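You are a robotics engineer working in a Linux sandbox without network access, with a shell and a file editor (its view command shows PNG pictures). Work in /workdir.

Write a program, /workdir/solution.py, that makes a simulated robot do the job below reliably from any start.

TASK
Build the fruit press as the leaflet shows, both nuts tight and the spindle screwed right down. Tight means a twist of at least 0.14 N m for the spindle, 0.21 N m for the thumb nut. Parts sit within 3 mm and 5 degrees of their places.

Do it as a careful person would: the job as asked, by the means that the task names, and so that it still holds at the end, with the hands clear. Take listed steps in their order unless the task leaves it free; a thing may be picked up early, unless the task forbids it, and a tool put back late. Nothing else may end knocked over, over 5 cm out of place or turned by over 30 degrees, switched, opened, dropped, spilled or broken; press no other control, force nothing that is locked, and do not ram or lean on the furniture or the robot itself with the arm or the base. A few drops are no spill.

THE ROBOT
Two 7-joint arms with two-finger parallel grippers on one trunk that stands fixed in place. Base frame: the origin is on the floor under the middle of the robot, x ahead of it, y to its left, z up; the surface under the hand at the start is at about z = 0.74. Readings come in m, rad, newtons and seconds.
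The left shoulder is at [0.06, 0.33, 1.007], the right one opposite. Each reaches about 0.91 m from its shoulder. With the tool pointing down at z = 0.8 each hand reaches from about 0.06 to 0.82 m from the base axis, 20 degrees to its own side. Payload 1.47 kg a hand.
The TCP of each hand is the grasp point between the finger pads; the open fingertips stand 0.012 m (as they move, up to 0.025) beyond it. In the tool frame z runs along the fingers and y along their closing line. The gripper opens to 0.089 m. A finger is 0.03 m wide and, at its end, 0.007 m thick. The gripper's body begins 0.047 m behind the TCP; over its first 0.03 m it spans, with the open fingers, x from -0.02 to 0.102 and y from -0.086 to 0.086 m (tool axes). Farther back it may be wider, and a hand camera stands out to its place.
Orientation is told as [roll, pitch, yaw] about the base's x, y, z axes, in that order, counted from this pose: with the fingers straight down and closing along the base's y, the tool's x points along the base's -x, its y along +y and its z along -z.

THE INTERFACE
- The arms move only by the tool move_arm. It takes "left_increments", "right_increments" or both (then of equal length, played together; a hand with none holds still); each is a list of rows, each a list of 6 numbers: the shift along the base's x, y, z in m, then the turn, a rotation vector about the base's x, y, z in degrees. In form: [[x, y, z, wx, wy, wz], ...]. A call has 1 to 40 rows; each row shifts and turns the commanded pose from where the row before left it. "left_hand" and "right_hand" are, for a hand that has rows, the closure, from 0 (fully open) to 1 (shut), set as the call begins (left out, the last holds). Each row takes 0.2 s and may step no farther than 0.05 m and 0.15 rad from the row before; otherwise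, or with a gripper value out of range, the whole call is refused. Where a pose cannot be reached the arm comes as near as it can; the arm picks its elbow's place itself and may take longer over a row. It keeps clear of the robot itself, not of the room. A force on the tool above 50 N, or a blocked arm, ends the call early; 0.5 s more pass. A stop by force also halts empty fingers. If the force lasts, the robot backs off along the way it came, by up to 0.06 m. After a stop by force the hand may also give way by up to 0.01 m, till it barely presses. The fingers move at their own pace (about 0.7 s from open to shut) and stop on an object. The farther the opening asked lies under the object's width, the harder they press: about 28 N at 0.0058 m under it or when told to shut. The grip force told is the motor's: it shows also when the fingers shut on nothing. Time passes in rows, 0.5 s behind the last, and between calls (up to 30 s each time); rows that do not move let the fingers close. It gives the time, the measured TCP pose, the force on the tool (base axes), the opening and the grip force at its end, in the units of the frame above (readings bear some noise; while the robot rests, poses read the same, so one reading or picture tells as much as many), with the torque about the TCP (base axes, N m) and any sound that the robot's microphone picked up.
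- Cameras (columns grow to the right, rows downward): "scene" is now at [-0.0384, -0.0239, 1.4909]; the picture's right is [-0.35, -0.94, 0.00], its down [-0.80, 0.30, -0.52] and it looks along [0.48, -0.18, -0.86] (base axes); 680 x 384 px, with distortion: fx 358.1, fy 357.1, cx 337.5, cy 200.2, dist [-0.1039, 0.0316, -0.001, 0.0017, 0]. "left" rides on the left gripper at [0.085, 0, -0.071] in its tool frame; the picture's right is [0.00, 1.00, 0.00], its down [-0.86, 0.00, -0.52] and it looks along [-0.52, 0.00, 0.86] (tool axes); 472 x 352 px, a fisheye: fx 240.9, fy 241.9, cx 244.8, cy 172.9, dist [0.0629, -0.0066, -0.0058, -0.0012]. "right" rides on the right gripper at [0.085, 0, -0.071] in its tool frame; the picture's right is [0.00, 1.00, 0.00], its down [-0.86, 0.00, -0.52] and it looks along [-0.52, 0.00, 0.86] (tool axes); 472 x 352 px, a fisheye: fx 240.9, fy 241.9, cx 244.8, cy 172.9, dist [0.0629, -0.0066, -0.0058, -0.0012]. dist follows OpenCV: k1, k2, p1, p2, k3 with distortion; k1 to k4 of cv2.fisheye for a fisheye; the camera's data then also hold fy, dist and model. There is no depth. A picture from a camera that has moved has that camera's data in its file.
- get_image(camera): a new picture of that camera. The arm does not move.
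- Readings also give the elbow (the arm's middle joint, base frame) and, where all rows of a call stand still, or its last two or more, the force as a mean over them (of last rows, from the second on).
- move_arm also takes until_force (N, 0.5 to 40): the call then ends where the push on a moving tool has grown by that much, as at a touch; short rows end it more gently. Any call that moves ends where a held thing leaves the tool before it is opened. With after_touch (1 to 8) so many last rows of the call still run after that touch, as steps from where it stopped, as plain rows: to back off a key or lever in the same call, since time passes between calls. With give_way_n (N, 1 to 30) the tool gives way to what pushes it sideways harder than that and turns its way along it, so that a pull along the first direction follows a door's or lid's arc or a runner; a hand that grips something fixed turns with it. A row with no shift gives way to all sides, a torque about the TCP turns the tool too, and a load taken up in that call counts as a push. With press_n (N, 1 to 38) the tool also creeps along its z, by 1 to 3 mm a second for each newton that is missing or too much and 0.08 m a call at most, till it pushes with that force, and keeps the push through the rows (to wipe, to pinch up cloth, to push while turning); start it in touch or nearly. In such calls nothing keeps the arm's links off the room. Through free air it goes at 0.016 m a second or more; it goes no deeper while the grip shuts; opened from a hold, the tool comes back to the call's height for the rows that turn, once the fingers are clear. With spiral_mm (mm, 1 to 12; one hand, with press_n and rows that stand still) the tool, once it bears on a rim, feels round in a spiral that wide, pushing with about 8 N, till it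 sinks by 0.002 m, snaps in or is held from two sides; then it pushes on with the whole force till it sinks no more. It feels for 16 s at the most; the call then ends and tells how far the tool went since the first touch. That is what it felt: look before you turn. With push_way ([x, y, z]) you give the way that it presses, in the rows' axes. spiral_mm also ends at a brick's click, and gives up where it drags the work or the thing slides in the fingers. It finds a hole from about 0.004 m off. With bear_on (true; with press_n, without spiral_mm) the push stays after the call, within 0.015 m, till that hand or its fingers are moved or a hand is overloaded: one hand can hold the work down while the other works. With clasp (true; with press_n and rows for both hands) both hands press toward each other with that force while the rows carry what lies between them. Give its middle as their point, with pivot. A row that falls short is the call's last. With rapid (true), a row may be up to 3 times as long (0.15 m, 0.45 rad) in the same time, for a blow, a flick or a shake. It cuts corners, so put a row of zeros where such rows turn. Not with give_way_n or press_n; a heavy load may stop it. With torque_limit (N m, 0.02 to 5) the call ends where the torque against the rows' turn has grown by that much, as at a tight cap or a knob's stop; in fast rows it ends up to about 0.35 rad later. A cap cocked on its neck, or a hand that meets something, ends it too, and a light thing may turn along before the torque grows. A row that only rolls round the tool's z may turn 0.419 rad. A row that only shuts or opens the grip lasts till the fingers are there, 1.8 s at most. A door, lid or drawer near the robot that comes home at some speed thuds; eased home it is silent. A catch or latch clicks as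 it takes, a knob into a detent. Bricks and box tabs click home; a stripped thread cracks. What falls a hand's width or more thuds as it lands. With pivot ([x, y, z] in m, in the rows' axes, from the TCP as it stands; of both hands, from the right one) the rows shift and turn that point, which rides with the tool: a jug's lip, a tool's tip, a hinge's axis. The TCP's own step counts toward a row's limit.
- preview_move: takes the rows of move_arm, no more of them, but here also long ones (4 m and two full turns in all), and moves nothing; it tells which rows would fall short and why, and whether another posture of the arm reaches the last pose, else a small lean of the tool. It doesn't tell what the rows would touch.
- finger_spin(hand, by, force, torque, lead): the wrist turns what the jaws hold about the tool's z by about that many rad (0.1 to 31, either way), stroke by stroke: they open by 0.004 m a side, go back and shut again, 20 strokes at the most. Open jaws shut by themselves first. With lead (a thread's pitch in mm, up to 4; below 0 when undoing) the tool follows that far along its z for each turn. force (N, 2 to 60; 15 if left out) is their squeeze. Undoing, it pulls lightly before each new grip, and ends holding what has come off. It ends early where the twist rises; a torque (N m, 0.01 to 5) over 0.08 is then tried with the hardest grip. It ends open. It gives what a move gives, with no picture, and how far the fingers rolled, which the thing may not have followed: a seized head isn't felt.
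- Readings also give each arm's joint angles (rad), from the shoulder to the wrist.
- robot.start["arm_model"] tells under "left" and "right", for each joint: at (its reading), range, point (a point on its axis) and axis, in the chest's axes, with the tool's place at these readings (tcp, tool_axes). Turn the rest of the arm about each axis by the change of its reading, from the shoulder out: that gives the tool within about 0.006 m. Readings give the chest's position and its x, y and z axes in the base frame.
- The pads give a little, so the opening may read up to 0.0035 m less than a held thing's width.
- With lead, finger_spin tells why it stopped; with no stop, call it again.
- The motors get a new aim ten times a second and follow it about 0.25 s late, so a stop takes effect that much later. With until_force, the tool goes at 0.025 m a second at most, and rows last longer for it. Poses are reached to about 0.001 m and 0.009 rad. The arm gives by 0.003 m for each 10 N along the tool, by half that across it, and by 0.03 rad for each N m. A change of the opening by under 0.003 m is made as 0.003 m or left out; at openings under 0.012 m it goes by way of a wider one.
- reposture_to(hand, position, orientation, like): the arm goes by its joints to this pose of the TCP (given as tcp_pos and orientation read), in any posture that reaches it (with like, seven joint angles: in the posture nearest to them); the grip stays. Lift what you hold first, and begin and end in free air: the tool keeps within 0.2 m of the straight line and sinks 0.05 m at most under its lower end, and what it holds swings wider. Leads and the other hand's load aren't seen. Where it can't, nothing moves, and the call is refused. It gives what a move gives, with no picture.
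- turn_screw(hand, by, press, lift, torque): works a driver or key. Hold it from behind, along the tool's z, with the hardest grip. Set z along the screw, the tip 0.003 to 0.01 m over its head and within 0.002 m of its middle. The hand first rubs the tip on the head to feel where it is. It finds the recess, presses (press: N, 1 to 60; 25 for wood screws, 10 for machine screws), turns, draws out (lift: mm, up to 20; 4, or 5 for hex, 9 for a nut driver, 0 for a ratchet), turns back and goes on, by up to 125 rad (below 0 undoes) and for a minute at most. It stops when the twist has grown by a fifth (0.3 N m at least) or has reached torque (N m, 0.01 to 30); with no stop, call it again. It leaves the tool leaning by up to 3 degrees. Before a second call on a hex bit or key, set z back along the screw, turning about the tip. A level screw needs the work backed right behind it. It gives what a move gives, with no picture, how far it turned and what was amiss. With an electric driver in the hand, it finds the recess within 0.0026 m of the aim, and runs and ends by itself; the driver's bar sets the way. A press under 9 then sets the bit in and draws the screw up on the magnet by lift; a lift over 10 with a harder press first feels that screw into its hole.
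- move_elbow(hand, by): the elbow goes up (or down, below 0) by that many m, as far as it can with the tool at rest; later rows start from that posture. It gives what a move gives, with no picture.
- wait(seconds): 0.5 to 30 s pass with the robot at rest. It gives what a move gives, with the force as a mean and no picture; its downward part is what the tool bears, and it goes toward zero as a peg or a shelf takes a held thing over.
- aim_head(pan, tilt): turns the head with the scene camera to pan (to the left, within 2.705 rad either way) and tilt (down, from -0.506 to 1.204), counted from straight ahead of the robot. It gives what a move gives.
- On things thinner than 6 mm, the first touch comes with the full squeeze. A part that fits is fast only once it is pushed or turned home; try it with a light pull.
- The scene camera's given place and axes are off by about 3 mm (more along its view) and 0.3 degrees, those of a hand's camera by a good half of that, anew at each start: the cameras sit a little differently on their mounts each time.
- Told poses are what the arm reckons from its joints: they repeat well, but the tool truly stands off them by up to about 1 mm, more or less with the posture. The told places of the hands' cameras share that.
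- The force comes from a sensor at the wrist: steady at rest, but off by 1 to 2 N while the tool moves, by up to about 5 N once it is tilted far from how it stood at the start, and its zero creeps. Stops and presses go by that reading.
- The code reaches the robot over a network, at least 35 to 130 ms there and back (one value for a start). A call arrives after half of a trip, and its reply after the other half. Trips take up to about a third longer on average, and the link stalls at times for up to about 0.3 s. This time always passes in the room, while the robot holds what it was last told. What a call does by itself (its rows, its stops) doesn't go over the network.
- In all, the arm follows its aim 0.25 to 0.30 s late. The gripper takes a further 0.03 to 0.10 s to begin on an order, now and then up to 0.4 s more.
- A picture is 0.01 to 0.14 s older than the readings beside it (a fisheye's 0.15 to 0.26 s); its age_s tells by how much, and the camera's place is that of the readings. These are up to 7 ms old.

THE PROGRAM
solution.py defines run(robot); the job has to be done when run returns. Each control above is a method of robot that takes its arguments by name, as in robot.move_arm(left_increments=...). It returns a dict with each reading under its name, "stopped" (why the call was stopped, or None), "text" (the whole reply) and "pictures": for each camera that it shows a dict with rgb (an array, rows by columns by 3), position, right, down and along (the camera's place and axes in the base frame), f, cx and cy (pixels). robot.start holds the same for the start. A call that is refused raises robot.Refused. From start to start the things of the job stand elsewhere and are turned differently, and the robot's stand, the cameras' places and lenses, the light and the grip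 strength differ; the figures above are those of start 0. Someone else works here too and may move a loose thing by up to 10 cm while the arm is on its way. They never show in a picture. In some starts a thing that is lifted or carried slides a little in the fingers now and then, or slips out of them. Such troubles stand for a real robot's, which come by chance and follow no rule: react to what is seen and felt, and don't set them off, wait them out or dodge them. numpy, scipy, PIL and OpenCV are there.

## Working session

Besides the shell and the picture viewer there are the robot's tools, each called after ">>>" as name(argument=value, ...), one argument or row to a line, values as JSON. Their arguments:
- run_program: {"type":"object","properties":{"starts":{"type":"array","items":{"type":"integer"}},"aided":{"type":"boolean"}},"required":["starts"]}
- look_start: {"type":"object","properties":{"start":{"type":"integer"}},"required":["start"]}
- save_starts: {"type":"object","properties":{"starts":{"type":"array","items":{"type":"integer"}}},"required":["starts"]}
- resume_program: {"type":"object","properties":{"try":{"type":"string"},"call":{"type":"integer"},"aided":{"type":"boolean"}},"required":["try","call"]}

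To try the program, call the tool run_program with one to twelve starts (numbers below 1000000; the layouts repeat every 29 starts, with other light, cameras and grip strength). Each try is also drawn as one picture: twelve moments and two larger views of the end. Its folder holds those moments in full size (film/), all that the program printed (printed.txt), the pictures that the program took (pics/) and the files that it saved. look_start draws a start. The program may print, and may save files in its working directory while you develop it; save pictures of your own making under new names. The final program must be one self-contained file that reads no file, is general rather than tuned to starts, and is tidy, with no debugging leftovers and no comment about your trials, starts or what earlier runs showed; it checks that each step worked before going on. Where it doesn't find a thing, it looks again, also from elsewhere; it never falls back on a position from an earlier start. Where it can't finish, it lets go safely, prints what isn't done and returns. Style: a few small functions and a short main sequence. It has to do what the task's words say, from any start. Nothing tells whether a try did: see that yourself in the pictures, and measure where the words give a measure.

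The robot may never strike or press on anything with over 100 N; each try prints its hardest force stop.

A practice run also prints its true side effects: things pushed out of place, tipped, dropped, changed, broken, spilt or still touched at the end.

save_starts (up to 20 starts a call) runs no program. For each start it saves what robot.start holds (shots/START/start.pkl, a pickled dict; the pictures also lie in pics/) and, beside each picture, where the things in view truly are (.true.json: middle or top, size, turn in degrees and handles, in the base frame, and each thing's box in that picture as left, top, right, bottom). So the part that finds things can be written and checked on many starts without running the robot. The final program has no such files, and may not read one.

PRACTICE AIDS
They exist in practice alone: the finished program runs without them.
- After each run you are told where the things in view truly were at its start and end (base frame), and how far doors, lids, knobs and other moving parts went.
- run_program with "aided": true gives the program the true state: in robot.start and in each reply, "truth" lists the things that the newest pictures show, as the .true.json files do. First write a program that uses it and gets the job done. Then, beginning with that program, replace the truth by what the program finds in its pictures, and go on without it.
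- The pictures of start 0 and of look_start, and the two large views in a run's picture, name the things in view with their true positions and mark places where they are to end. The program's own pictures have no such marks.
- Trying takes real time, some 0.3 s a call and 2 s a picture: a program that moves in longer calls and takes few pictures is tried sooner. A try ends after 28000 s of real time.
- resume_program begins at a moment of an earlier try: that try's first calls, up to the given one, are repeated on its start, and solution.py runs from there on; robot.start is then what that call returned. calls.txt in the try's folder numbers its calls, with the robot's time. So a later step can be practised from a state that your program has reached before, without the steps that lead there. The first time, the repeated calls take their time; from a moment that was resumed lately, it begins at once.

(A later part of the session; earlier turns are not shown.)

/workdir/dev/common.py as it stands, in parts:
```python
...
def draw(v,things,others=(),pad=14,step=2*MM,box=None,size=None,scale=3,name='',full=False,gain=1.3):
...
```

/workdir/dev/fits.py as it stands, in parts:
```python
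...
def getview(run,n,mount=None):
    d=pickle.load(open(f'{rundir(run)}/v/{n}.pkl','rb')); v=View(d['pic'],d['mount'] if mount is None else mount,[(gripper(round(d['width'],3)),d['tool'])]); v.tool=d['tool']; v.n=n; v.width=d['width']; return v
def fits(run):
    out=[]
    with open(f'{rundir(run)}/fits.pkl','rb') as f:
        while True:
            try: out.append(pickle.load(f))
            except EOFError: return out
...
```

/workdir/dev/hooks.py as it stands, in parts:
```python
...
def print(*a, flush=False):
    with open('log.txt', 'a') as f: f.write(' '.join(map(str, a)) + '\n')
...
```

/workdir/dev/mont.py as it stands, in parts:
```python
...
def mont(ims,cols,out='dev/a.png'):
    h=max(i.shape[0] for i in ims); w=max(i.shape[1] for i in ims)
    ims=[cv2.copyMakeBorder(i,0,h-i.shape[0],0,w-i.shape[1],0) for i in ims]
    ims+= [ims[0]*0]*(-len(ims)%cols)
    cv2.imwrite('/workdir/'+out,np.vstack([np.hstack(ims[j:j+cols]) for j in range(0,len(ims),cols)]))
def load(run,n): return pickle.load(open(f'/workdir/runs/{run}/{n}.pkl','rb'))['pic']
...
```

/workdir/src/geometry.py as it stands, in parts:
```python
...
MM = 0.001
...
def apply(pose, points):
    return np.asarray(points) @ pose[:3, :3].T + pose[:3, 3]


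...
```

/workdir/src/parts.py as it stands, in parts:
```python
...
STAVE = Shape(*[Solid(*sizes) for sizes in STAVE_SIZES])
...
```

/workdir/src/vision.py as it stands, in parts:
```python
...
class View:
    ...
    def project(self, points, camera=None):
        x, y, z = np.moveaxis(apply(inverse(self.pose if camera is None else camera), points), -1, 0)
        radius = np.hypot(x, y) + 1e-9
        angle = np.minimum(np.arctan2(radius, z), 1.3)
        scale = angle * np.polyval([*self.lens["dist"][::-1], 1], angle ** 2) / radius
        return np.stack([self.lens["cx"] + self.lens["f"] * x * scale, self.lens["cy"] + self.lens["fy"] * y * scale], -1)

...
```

View /workdir/runs/019_start0/film.png

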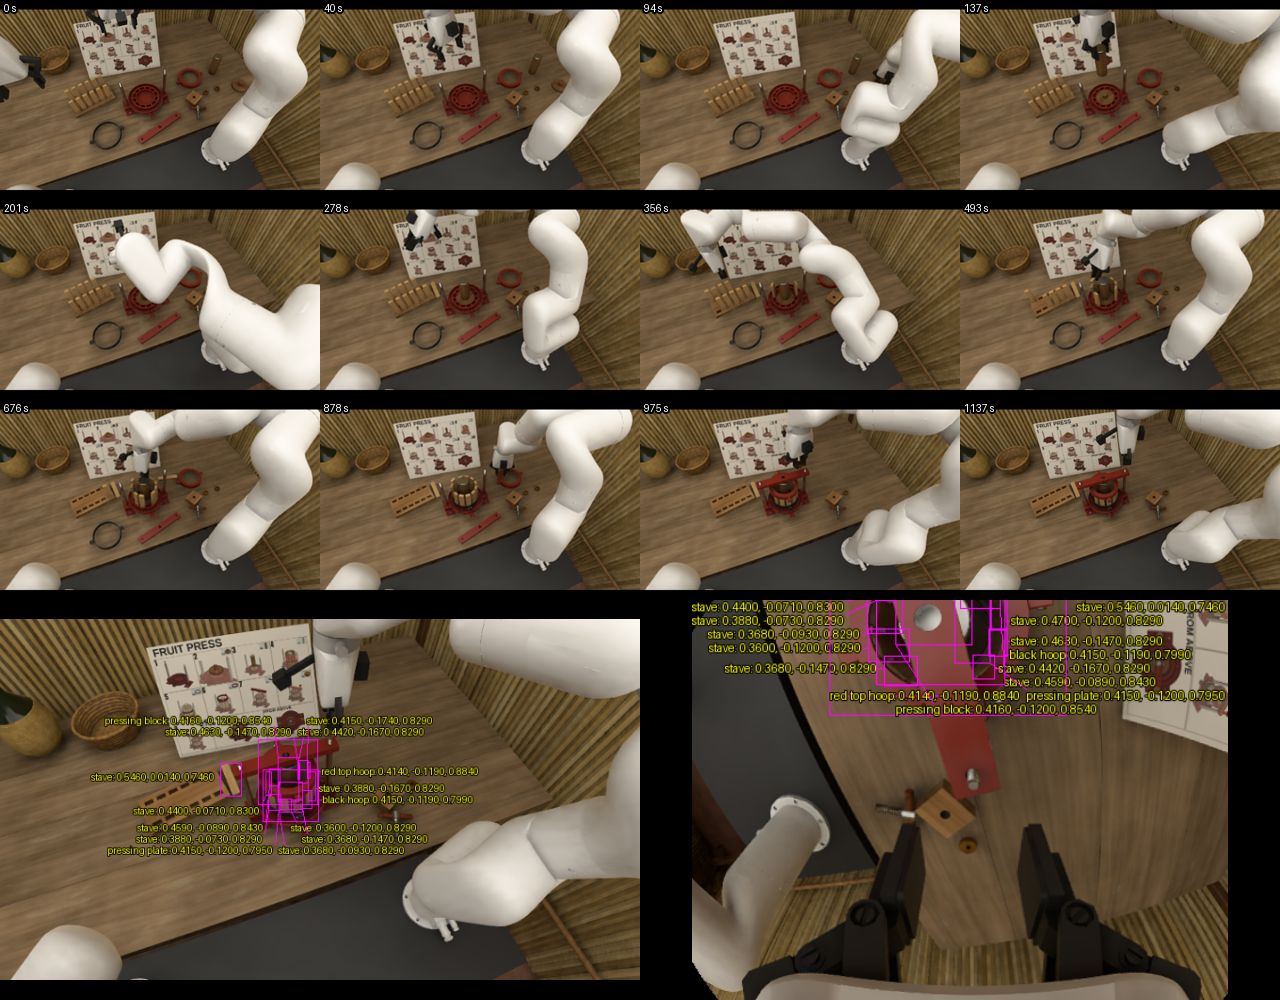

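```bash
cd /workdir && python - <<'E'
import json
print(json.load(open('shots/0/pics/000_scene.true.json'))['things'][0])
print({k:v for k,v in json.load(open('shots/0/pics/000_scene.true.json')).items() if k!='things'})
E
for s in 1 2 3; do echo == $s; grep -E "PLAN stave|mouth|touch|in hand stave|stave:" runs/019_start$s/printed.txt | sed -n '/PLAN stave/,/PLAN black/p' | sed -E 's/ +/ /g; s/\] \[[^]]*\] \[[^]]*\]( [0-9.]+)?$/]/' | cut -c1-110 | head -64; done; cat dev/fits.py
```

```text
{'name': 'stave', 'centre': [0.476, 0.187, 0.801], 'size': [0.022, 0.012, 0.11], 'yaw': -78.0, 'tilt': 0, 'foot_top_z': [0.746, 0.856], 'box': [160, 185, 186, 214]}
{'time_s': 0.0}
== 1
 92 174s PLAN stave base [ 0. 55. 34.] l x2 z85 lean-45 c2.0 tw-83/72 st0.36
 121 235s in hand stave 0.85 foot [-7.16 0. -1.23] [0.42 2.9 0.34]
 128 245s mouth [0. 0.] [-0.84 -0.57 -2.79]
 129 246s touch [-0.74 -0.47 13.31]
 132 248s PLAN stave base [ -0. -55. 34.] l x2 z85 lean-45 c2.0 tw-80/75 st0.37
 145 271s in hand stave 0.81 foot [ 1.28 -0.24 -1.34] [ 0.19 -1.64 0.34]
 150 278s mouth [0. 0.] [-0.03 0.35 -2.02]
 154 282s in hand stave 0.81 foot [-0.99 -0.01 -0.46] [0.03 0.73 0.31]
 162 292s mouth [0. 0.] [ 0.57 -0.04 -7.19]
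 163 294s touch [ 0.67 0.16 -1.99]
 166 296s PLAN stave base [27.5 47.63 34. ] l x4 z99 lean0 c1.7 tw124/20 st0.47
 179 321s in hand stave 0.73 foot [-0.94 -3.06 -0.22] [-1.1 -0.47 -0.36]
 187 331s mouth [0. 0.] [-0.55 0.49 -7.2 ]
 188 333s touch [ 0.15 -0.21 -0.4 ]
 191 336s PLAN stave base [-27.5 47.63 34. ] l x-4 z99 lean0 c1.7 tw-53/85 st0.49
 203 357s in hand stave 0.74 foot [-1.02 1.27 -1.46] [ 0.73 -0.69 0.2 ]
 209 366s mouth [0. 0.] [ 0.06 -0.11 -7.35]
 210 368s touch [ 0.16 -0.31 -1.15]
 213 370s PLAN stave base [-27.5 -47.63 34. ] l x-4 z99 lean0 c1.7 tw-58/30 st0.37
 226 393s in hand stave 0.77 foot [-0.98 0.05 -0.29] [ 0.79 -0.42 -0.16]
 234 403s mouth [0. 0.] [-0.49 0.65 -6.88]
 235 405s touch [-0.19 0.05 -0.58]
 238 408s PLAN stave base [ 27.5 -47.63 34. ] l x-4 z99 lean0 c1.7 tw-50/-95 st0.51
 248 426s in hand stave 0.72 foot [ 1.17 0.67 -2.24] [ 0.95 -0.2 -0.48]
 256 437s mouth [0. 0.] [ 0.25 0.29 -7.71]
 257 439s touch [ 0.55 -0.31 -1.21]
 260 442s PLAN stave base [47.63 27.5 34. ] l x4 z99 lean0 c1.7 tw-47/-10 st0.53
 272 462s in hand stave 0.68 foot [-0.31 0.66 -1.27] [ 1.15 -0.43 0.62]
 280 472s mouth [0. 0.] [ 0. 0.43 -6.79]
 281 474s touch [-0.1 -0.37 -1.69]
 284 476s PLAN stave base [-47.63 27.5 34. ] l x-4 z99 lean0 c1.7 tw-54/118 st0.39
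 296 500s in hand stave 0.72 foot [-0.76 2.39 0.41] [ 0.96 -0.46 0.97]
 304 510s mouth [0. 0.] [ 0. 0.69 -7.24]
 305 512s touch [ 0.3 -0.31 -0.04]
 308 515s PLAN stave base [-47.63 -27.5 34. ] l x-4 z99 lean0 c1.7 tw-51/0 st0.41
 320 536s in hand stave 0.81 foot [-0.43 -0.42 -1.1 ] [ 0.53 -0.57 -0. ]
 328 547s mouth [0. 0.] [ 0.17 0.15 -7.03]
 329 549s touch [ 0.27 -0.35 -0.93]
 332 552s PLAN stave base [ 47.63 -27.5 34. ] l x-4 z99 lean0 c1.7 tw-48/-67 st0.43
 345 574s in hand stave 0.62 foot [ 4.69 -0.24 -1.09] [ 0.73 -2.04 -0.46]
 353 585s mouth [0. 0.] [-0.35 -0.74 -6.38]
 354 587s touch [-0.35 0.16 -1.78]
 357 589s PLAN stave base [55. 0. 34.] l x0 z99 lean0 c1.7 tw-45/-39 st0.46
 367 607s in hand stave 0.79 foot [ 4.08 -0.75 -1.48] [ 0.34 -2.48 0.4 ]
 373 616s mouth [0. 0.] [ 0.33 -0.19 -1.76]
 377 620s in hand stave 0.81 foot [-3.16 0.24 -0.94] [ 0.25 1.33 -0.33]
 384 630s mouth [0. 0.] [-0.16 -0.34 -6.82]
 385 632s touch [ 0.14 -0.44 -2.02]
 388 635s PLAN stave base [-55. 0. 34.] l x0 z99 lean0 c1.7 tw-42/-30 st0.48
 401 656s in hand stave 0.76 foot [ 1.33 -0.15 -1.98] [ 0.72 -1. 0.19]
 409 667s mouth [0. 0.] [ 0.27 -0.4 -7.38]
 410 668s touch [ 0.27 -0.1 -1.38]
 439 712s mouth [0. 0.] [-0.57 0.23 -7.08]
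 440 719s touch [-0.07 -0.07 -1.18]
 464 753s mouth [0. 0.] [-0.49 -0.14 -6.82]
 465 756s touch [ 0.71 0.56 -0.32]
 495 805s mouth [0. 0.] [ 0.69 -0.54 -7.94]
 496 808s touch [0.49 0.16 0.06]
 521 843s mouth [0. 0.] [ 0.3 0.77 -5.37]
 521 843s touch [ 0.3 0.77 -0.37]
 564 966s mouth [0. 0.] [ 0.21 0.53 -0.99]
 573 977s mouth [0. 0.] [-0.03 0.8 -5.6 ]
 573 977s touch [-0.03 0.8 -0.6 ]
== 2
 90 169s PLAN stave base [ 0. 55. 34.] r x2 z85 lean-45 c2.0 tw82/-54 st0.54
 104 202s in hand stave 0.59 foot [18.41 -0.11 -1.44] [ 0.64 -10.12 -0.01]
 112 213s mouth [0. 0.] [ 0.12 0.16 -2.19]
 116 217s in hand stave 0.52 foot [-0.24 0.25 -0.83] [ 0.15 0.29 -0.26]
 123 226s mouth [0. 0.] [ 0.58 0.01 -2.92]
 124 228s touch [ 0.48 0.11 13.08]
 127 230s PLAN stave base [ -0. -55. 34.] r x-2 z85 lean45 c2.0 tw-100/-22 st0.55
 142 256s in hand stave 0.79 foot [ 4.01 -1.65 -1.14] [-0.44 -1.84 -0.15]
 150 266s mouth [0. 0.] [ 0.37 -0.78 0.27]
 154 270s in hand stave 0.73 foot [-0.29 -0.33 -0.41] [-0.24 0.51 0.02]
 162 280s mouth [0. 0.] [ 1.21 -0.37 -2.78]
 163 282s touch [ 0.41 0.63 -0.18]
 166 284s PLAN stave base [27.5 47.63 34. ] r x-2 z91 lean45 c2.8 tw-103/-59 st0.56
 179 310s in hand stave 0.74 foot [ 0.64 -0.63 -0.85] [-0.09 -0.71 -0.18]
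 187 320s mouth [0. 0.] [-0.31 0.38 -7.18]
 188 322s touch [0.09 0.08 0.12]
 191 324s PLAN stave base [-27.5 47.63 34. ] r x-1 z92 lean-30 c2.3 tw68/-6 st0.59
 201 346s in hand stave 0.76 foot [ 1.04 -0.56 -3.66] [ 0.68 -0.34 -0.26]
 209 356s mouth [0. 0.] [-0.06 -0.04 -6.11]
 210 358s touch [ 0.24 0.16 -2.41]
 213 360s PLAN stave base [-27.5 -47.63 34. ] r x-1 z92 lean-30 c2.3 tw65/-66 st0.60
 225 385s in hand stave 0.64 foot [ 3.93 0.64 -1. ] [ 0.62 -1.35 -0.26]
 232 395s mouth [0. 0.] [-0.14 -0.64 -6.45]
 233 397s touch [0.46 0.96 1.25]
 236 399s PLAN stave base [ 27.5 -47.63 34. ] r x-2 z91 lean45 c2.8 tw-109/10 st0.59
stave: the right arm fell short
== 3
 92 174s PLAN stave base [ 0. 55. 34.] l x2 z85 lean-45 c2.0 tw-103/63 st0.58
 119 237s in hand stave 0.86 foot [-4.17 -0.01 -1.3 ] [ 0.05 3.14 -0.39]
 126 247s mouth [0. 0.] [ 0.63 -0.44 -2.09]
 130 250s in hand stave 0.87 foot [-0.2 0.03 0.7 ] [-0.04 -0.05 0.19]
 136 258s mouth [0. 0.] [ 0.58 -0.27 -1.37]
 140 262s in hand stave 0.90 foot [ 0.25 -0.04 0.13] [ 0.12 -0.01 -0.06]
 148 272s mouth [1.6 0. ] [-0.79 -0.34 -1.33]
 152 276s in hand stave 0.88 foot [-0.23 -0. -0.12] [-0.03 0.04 0.05]
 160 286s mouth [-1.6 0. ] [ 0.14 -0.56 -1.27]
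 164 290s in hand stave 0.88 foot [ 0.16 -0.02 0.03] [ 0. -0.04 0.15]
 170 298s mouth [0. 1.6] [-0.07 -0.32 -1.62]
 174 302s in hand stave 0.87 foot [0.01 0.08 0.28] [-0. -0.02 0.28]
 182 312s mouth [-0. -1.6] [ 0.03 -0.39 -0.74]
stave: the stave does not go in
"""usage: fits.py run cols size sel...   sel = view numbers (all fits of that view) ; rN = raw view"""
import sys; sys.path.insert(0,'/workdir/dev')
from common import *
def rundir(r): return sorted(glob.glob(f'/workdir/runs/{r}*'))[0]
def getview(run,n,mount=None):
    d=pickle.load(open(f'{rundir(run)}/v/{n}.pkl','rb')); v=View(d['pic'],d['mount'] if mount is None else mount,[(gripper(round(d['width'],3)),d['tool'])]); v.tool=d['tool']; v.n=n; v.width=d['width']; return v
def fits(run):
    out=[]
    with open(f'{rundir(run)}/fits.pkl','rb') as f:
        while True:
            try: out.append(pickle.load(f))
            except EOFError: return out
def others(f): return [(globals()[s],p) for s,p in f['others']]
if __name__=='__main__':
    run,cols,size=sys.argv[1],int(sys.argv[2]),int(sys.argv[3]); ims=[]; F=fits(run)
    for a in sys.argv[4:]:
        if a[0]=='r':
            a,_,box=a.partition(':'); box=list(map(int,box.split(','))) if box else None
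            ims.append(draw(getview(run,int(a[1:])),[],size=size,name=a,box=box)); continue
        for f in F:
            if f['views']==[int(a)]:
                ims.append(draw(getview(run,int(a),f['mount']),[(globals()[f['shape']],f['pose'])],others(f),size=size,name=f"{a} {f['shape']} {f['match']:.2f}",step=3*MM))
    mont(ims,cols)
```

```bash
cd /workdir && sed -n '119,128p' runs/019_start3/trace.txt | cut -c1-260; python dev/fits.py 019_start3 2 560 117 122 r122 r133 2>&1 | tail -3; grep -n "anchor" runs/019_start3/printed.txt | head
```

```text
119 237.0 get_image {'camera': 'left'} -> None FNone MNone wNone qNone  [('taken', '')]
120 240.0 move_arm {'left_increments': 10, 'rapid': False} -> [0.4992, -0.1148, 0.9254] F[-0.4, -3.4, 1.0] M[0.31, 0.08, 0.36] w0.012 q[0.84, 0.34, 0.119, 1.925, -1.237, 0.733, 1.864]  [("left joints allow a turn about the tool's z of", [4.887, -1.222])]
121 241.2 move_arm {'left_increments': 3, 'until_force': 4} -> [0.4991, -0.1152, 0.911] F[-0.6, -3.2, 0.7] M[0.31, 0.05, 0.34] w0.012 q[0.845, 0.367, 0.112, 1.927, -1.267, 0.724, 1.902]  [("left joints allow a turn about the tool's z of", [4.887, -1.222])]
122 241.2 get_image {'camera': 'left'} -> None FNone MNone wNone qNone  [('taken', '')]
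123 242.5 move_arm {'left_increments': 2, 'rapid': False} -> [0.4981, -0.1168, 0.9076] F[-0.5, -3.2, 0.4] M[0.29, 0.02, 0.34] w0.012 q[0.85, 0.377, 0.113, 1.92, -1.267, 0.735, 1.913]  [("left joints allow a turn about the tool's z of", [4.887, -1.047])]
124 243.6 move_arm {'left_increments': 2, 'rapid': False} -> [0.4981, -0.1157, 0.9088] F[-0.7, -3.2, 0.3] M[0.3, -0.01, 0.33] w0.012 q[0.848, 0.372, 0.113, 1.925, -1.269, 0.733, 1.902]  [("left joints allow a turn about the tool's z of", [4.887, -1.047])]
125 244.6 move_arm {'left_increments': 2, 'rapid': False} -> [0.4987, -0.1163, 0.9075] F[-0.8, -3.4, 0.5] M[0.31, 0.01, 0.35] w0.012 q[0.848, 0.377, 0.113, 1.922, -1.267, 0.733, 1.913]  [("left joints allow a turn about the tool's z of", [4.887, -1.047])]
126 246.7 move_arm {'left_increments': 8, 'until_force': 3} -> [0.499, -0.1165, 0.9018] F[-0.6, -3.2, 1.2] M[0.29, 0.04, 0.33] w0.012 q[0.848, 0.386, 0.11, 1.925, -1.286, 0.719, 1.927] stopped in row 7 (left hand): the force on the tool changed by as much as w
127 249.2 move_arm {'left_increments': 9, 'rapid': False} -> [0.499, -0.1157, 1.0826] F[-0.6, -3.1, 0.7] M[0.3, 0.05, 0.33] w0.012 q[0.81, 0.164, 0.185, 1.765, -0.942, 0.922, 1.477]  [("left joints allow a turn about the tool's z of", [4.538, -1.571])]
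128 249.2 get_image {'camera': 'left'} -> None FNone MNone wNone qNone  [('taken', '')]
19:  46   105s anchor 0.75 [-0.35 -0.3  -0.65] [ 0.    0.   -0.39]
29:  75   147s anchor 0.73 [ 0.34 -0.25  0.45] [ 0.    0.   -0.01]
41: 122   241s anchor 0.69 [-0.41 -0.77  1.95] [0.   0.   0.06]
44: 133   254s anchor 0.67 [-0.43 -0.48  2.02] [0.   0.   0.08]
47: 143   266s anchor 0.70 [-0.53 -0.56  1.91] [0.   0.   0.09]
50: 155   280s anchor 0.69 [-0.4  -0.39  1.74] [0.   0.   0.09]
53: 167   294s anchor 0.69 [-0.41 -0.51  2.01] [0.   0.   0.09]
56: 177   306s anchor 0.67 [-0.23 -0.25  1.4 ] [0.  0.  0.1]
```

View /workdir/dev/a.png

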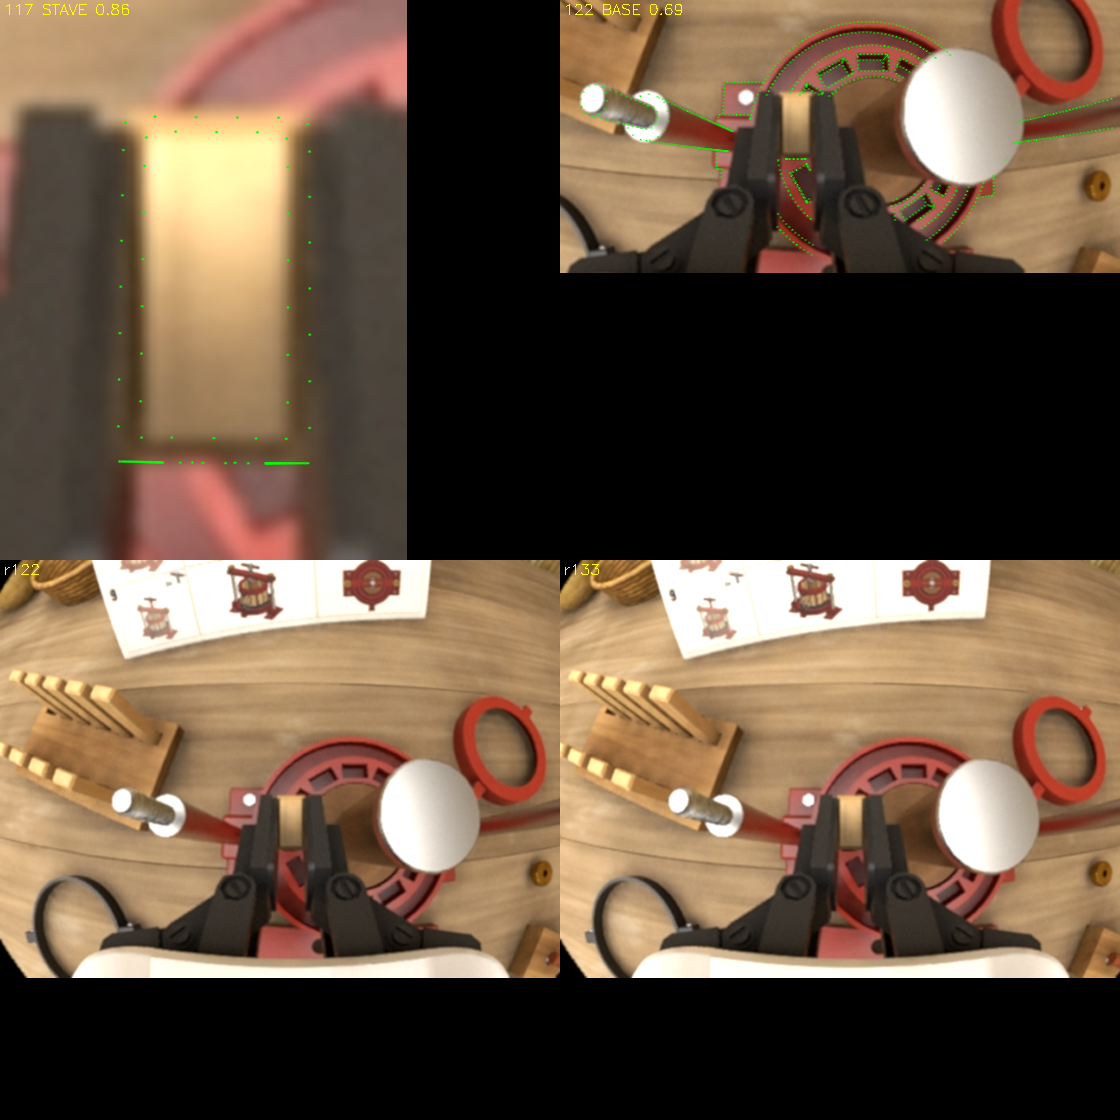

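```bash
cd /workdir && grep -rl truth runs/*/printed.txt | head -3; grep -n "out of reach" runs/019_start2/trace.txt runs/019_start3/trace.txt | cut -c1-520; sed -n '242,243p' runs/019_start2/trace.txt | cut -c1-330; cat dev/t4.py; python dev/fits.py 019_start0 4 330 315 321 293 271 r315 r317 r321 r293
```

```text
runs/003_start0/printed.txt
runs/005_start0/printed.txt
runs/019_start2/trace.txt:243:243 416.3 move_arm {'right_increments': 27, 'rapid': False} -> [0.604, 0.076, 1.0869] F[-0.5, -1.0, -1.1] M[0.17, -0.03, -0.04] w0.012 q[0.321, 0.941, 0.494, 0.45, 0.157, 1.686, 1.646]  [('right hand out of reach, approached as far as the arm can', 'row 6 (row 6: the arm is stretched; short by 0.015 m and 0.087 rad)'), ("right joints allow a turn about the tool's z of", [1.396, -4.887])]
runs/019_start2/trace.txt:244:244 418.5 move_arm {'right_increments': 25, 'rapid': False} -> [0.5873, 0.0089, 1.0896] F[-0.1, -0.9, -0.6] M[0.14, 0.0, -0.02] w0.012 q[0.234, 0.918, 0.614, 0.442, 0.002, 1.892, 1.403]  [('right hand out of reach, approached as far as the arm can', 'row 7 (row 7: the arm is stretched; short by 0.019 m and 0.087 rad)'), ("right joints allow a turn about the tool's z of", [1.745, -4.538])]
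runs/019_start3/trace.txt:184:184 321.3 move_arm {'left_increments': 40, 'until_force': 6} -> [0.3227, -0.1795, 0.9622] F[-0.4, -3.4, 0.6] M[0.33, 0.07, 0.36] w0.012 q[0.998, 0.264, 0.393, 1.923, -1.098, 1.096, 1.972]  [('left hand out of reach, approached as far as the arm can', 'row 25 (row 25: the arm would meet the other arm; short by 0.003 m and 0.0 rad)'), ("left joints allow a turn about the tool's z of", [5.061, -1.047])]
242 414.4 move_arm {'right_increments': 13, 'rapid': False} -> [0.6223, 0.1653, 1.0877] F[-0.7, -1.0, -0.8] M[0.14, -0.08, -0.07] w0.012 q[0.367, 0.834, 0.387, 0.775, 0.431, 1.211, 1.957]  [("right joints allow a turn about the tool's z of", [1.047, -5.236])]
243 416.3 move_arm {'right_increments': 27, 'rapid': False} -> [0.604, 0.076, 1.0869] F[-0.5, -1.0, -1.1] M[0.17, -0.03, -0.04] w0.012 q[0.321, 0.941, 0.494, 0.45, 0.157, 1.686, 1.646]  [('right hand out of reach, approached as far as the arm can', 'row 6 (row 6: the arm is stretched; short by 0.015 m and 0.087 rad)'), ("right j
import sys; sys.path.insert(0,'/workdir/dev')
from fits import *
run=sys.argv[1]; ims=[]; F=fits(run)
for n in map(int,sys.argv[2:]):
    f=[f for f in F if f['views']==[n]][0]
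    v=getview(run,n,f['mount']); sh=globals()[f['shape']]
    px=v.project(apply(f['pose'],sh.points)); c=(px.min(0)+px.max(0))/2; r=max(px.max(0)-px.min(0))/2+22
    box=np.clip(np.r_[c[0]-r*0.6,c[1]-r,c[0]+r*0.6,c[1]+r].astype(int),0,471)
    ims+=[draw(getview(run,n-2),[],size=400,box=box,name=str(n-2)),draw(v,[],size=400,box=box,name=str(n)),draw(v,[(sh,f['pose'])],size=400,box=box,name='%.2f'%f['match'],step=3*MM)]
mont(ims,6)
```

View /workdir/dev/a.png

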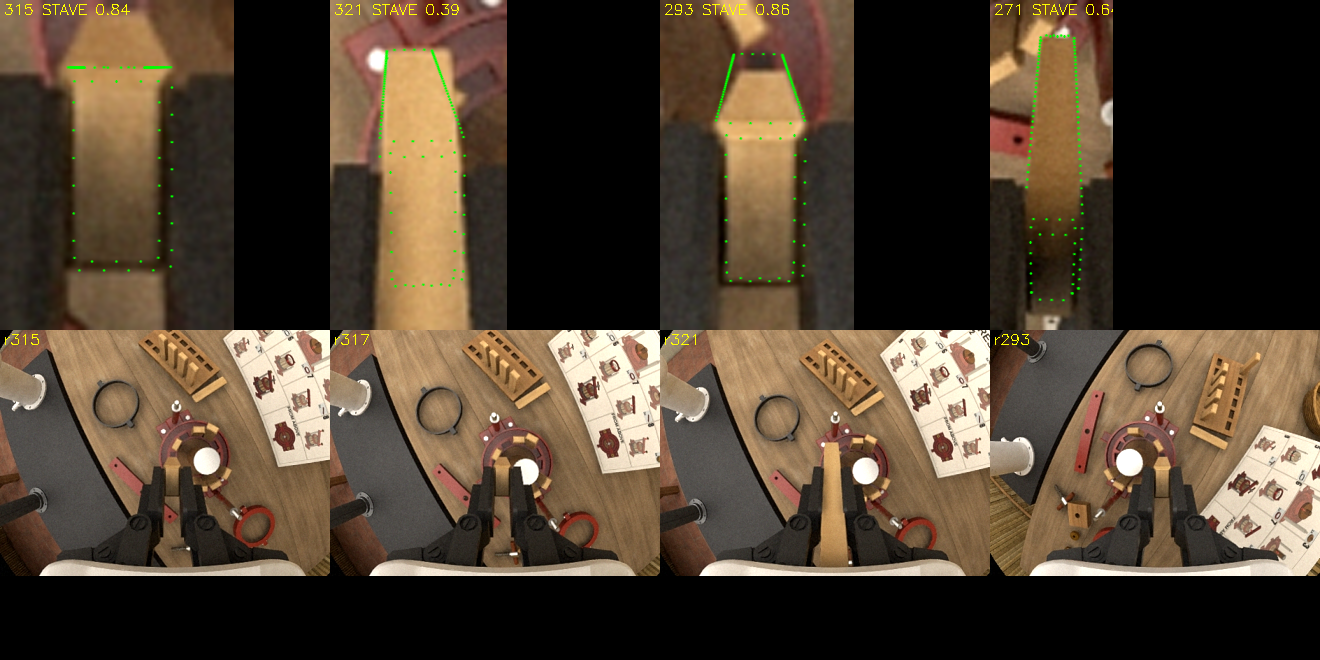

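```bash
cd /workdir && grep -h truth runs/003_start0/printed.txt runs/005_start0/printed.txt | cut -c1-500 | head -4; cat > dev/ih.py <<'E'
import sys; sys.path.insert(0,'/workdir/dev')
from fits import *
def pairs(runs):
    for run in runs:
        for f in fits(run):
            if f['nimg']>=2:
                n=f['views'][0]; v=getview(run,n,f['mount'])
                for k in range(1,f['nimg']): v.images.append(getview(run,n+2*k).image)
                yield run,n,v,f
E
cat > /tmp/t.py <<'E'
import sys; sys.path.insert(0,'/workdir/dev')
from ih import *
ims=[]
for run,n,v,f in pairs(['019_start1','019_start2']):
    if f['shape']!='STAVE': continue
    px=v.project(apply(f['guess'],STAVE.points)); c=(px.min(0)+px.max(0))/2
    box=np.clip(np.r_[c[0]-22,c[1]-75,c[0]+22,c[1]+75].astype(int),0,471)
    ims.append(draw(v,[(STAVE,f['pose'])],size=330,box=box,name='%d %.2f'%(n,f['match']),step=6*MM))
print(len(ims)); mont(ims,12)
E
python /tmp/t.py
```

```text
dict_keys(['stopped', 'text', 'clock', 'left_tcp_pos', 'left_orientation', 'left_contact_force', 'left_moment', 'left_grip_width', 'left_gripper_force', 'left_joint angles', 'left_elbow', 'right_tcp_pos', 'right_orientation', 'right_contact_force', 'right_moment', 'right_grip_width', 'right_gripper_force', 'right_joint angles', 'right_elbow', "right joints allow a turn about the tool's z of", 'chest position', 'chest axes', 'head pan, tilt', 'truth', 'pictures']) dict_keys([])
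PREVIEW right hand would fall short: row 1, 2 (row 1: the arm is stretched; short by 0.276 m and 0.0 rad; no clear posture reaches the last pose from here) ['stopped', 'text', 'right hand would fall short', 'truth', 'pictures']
21
```

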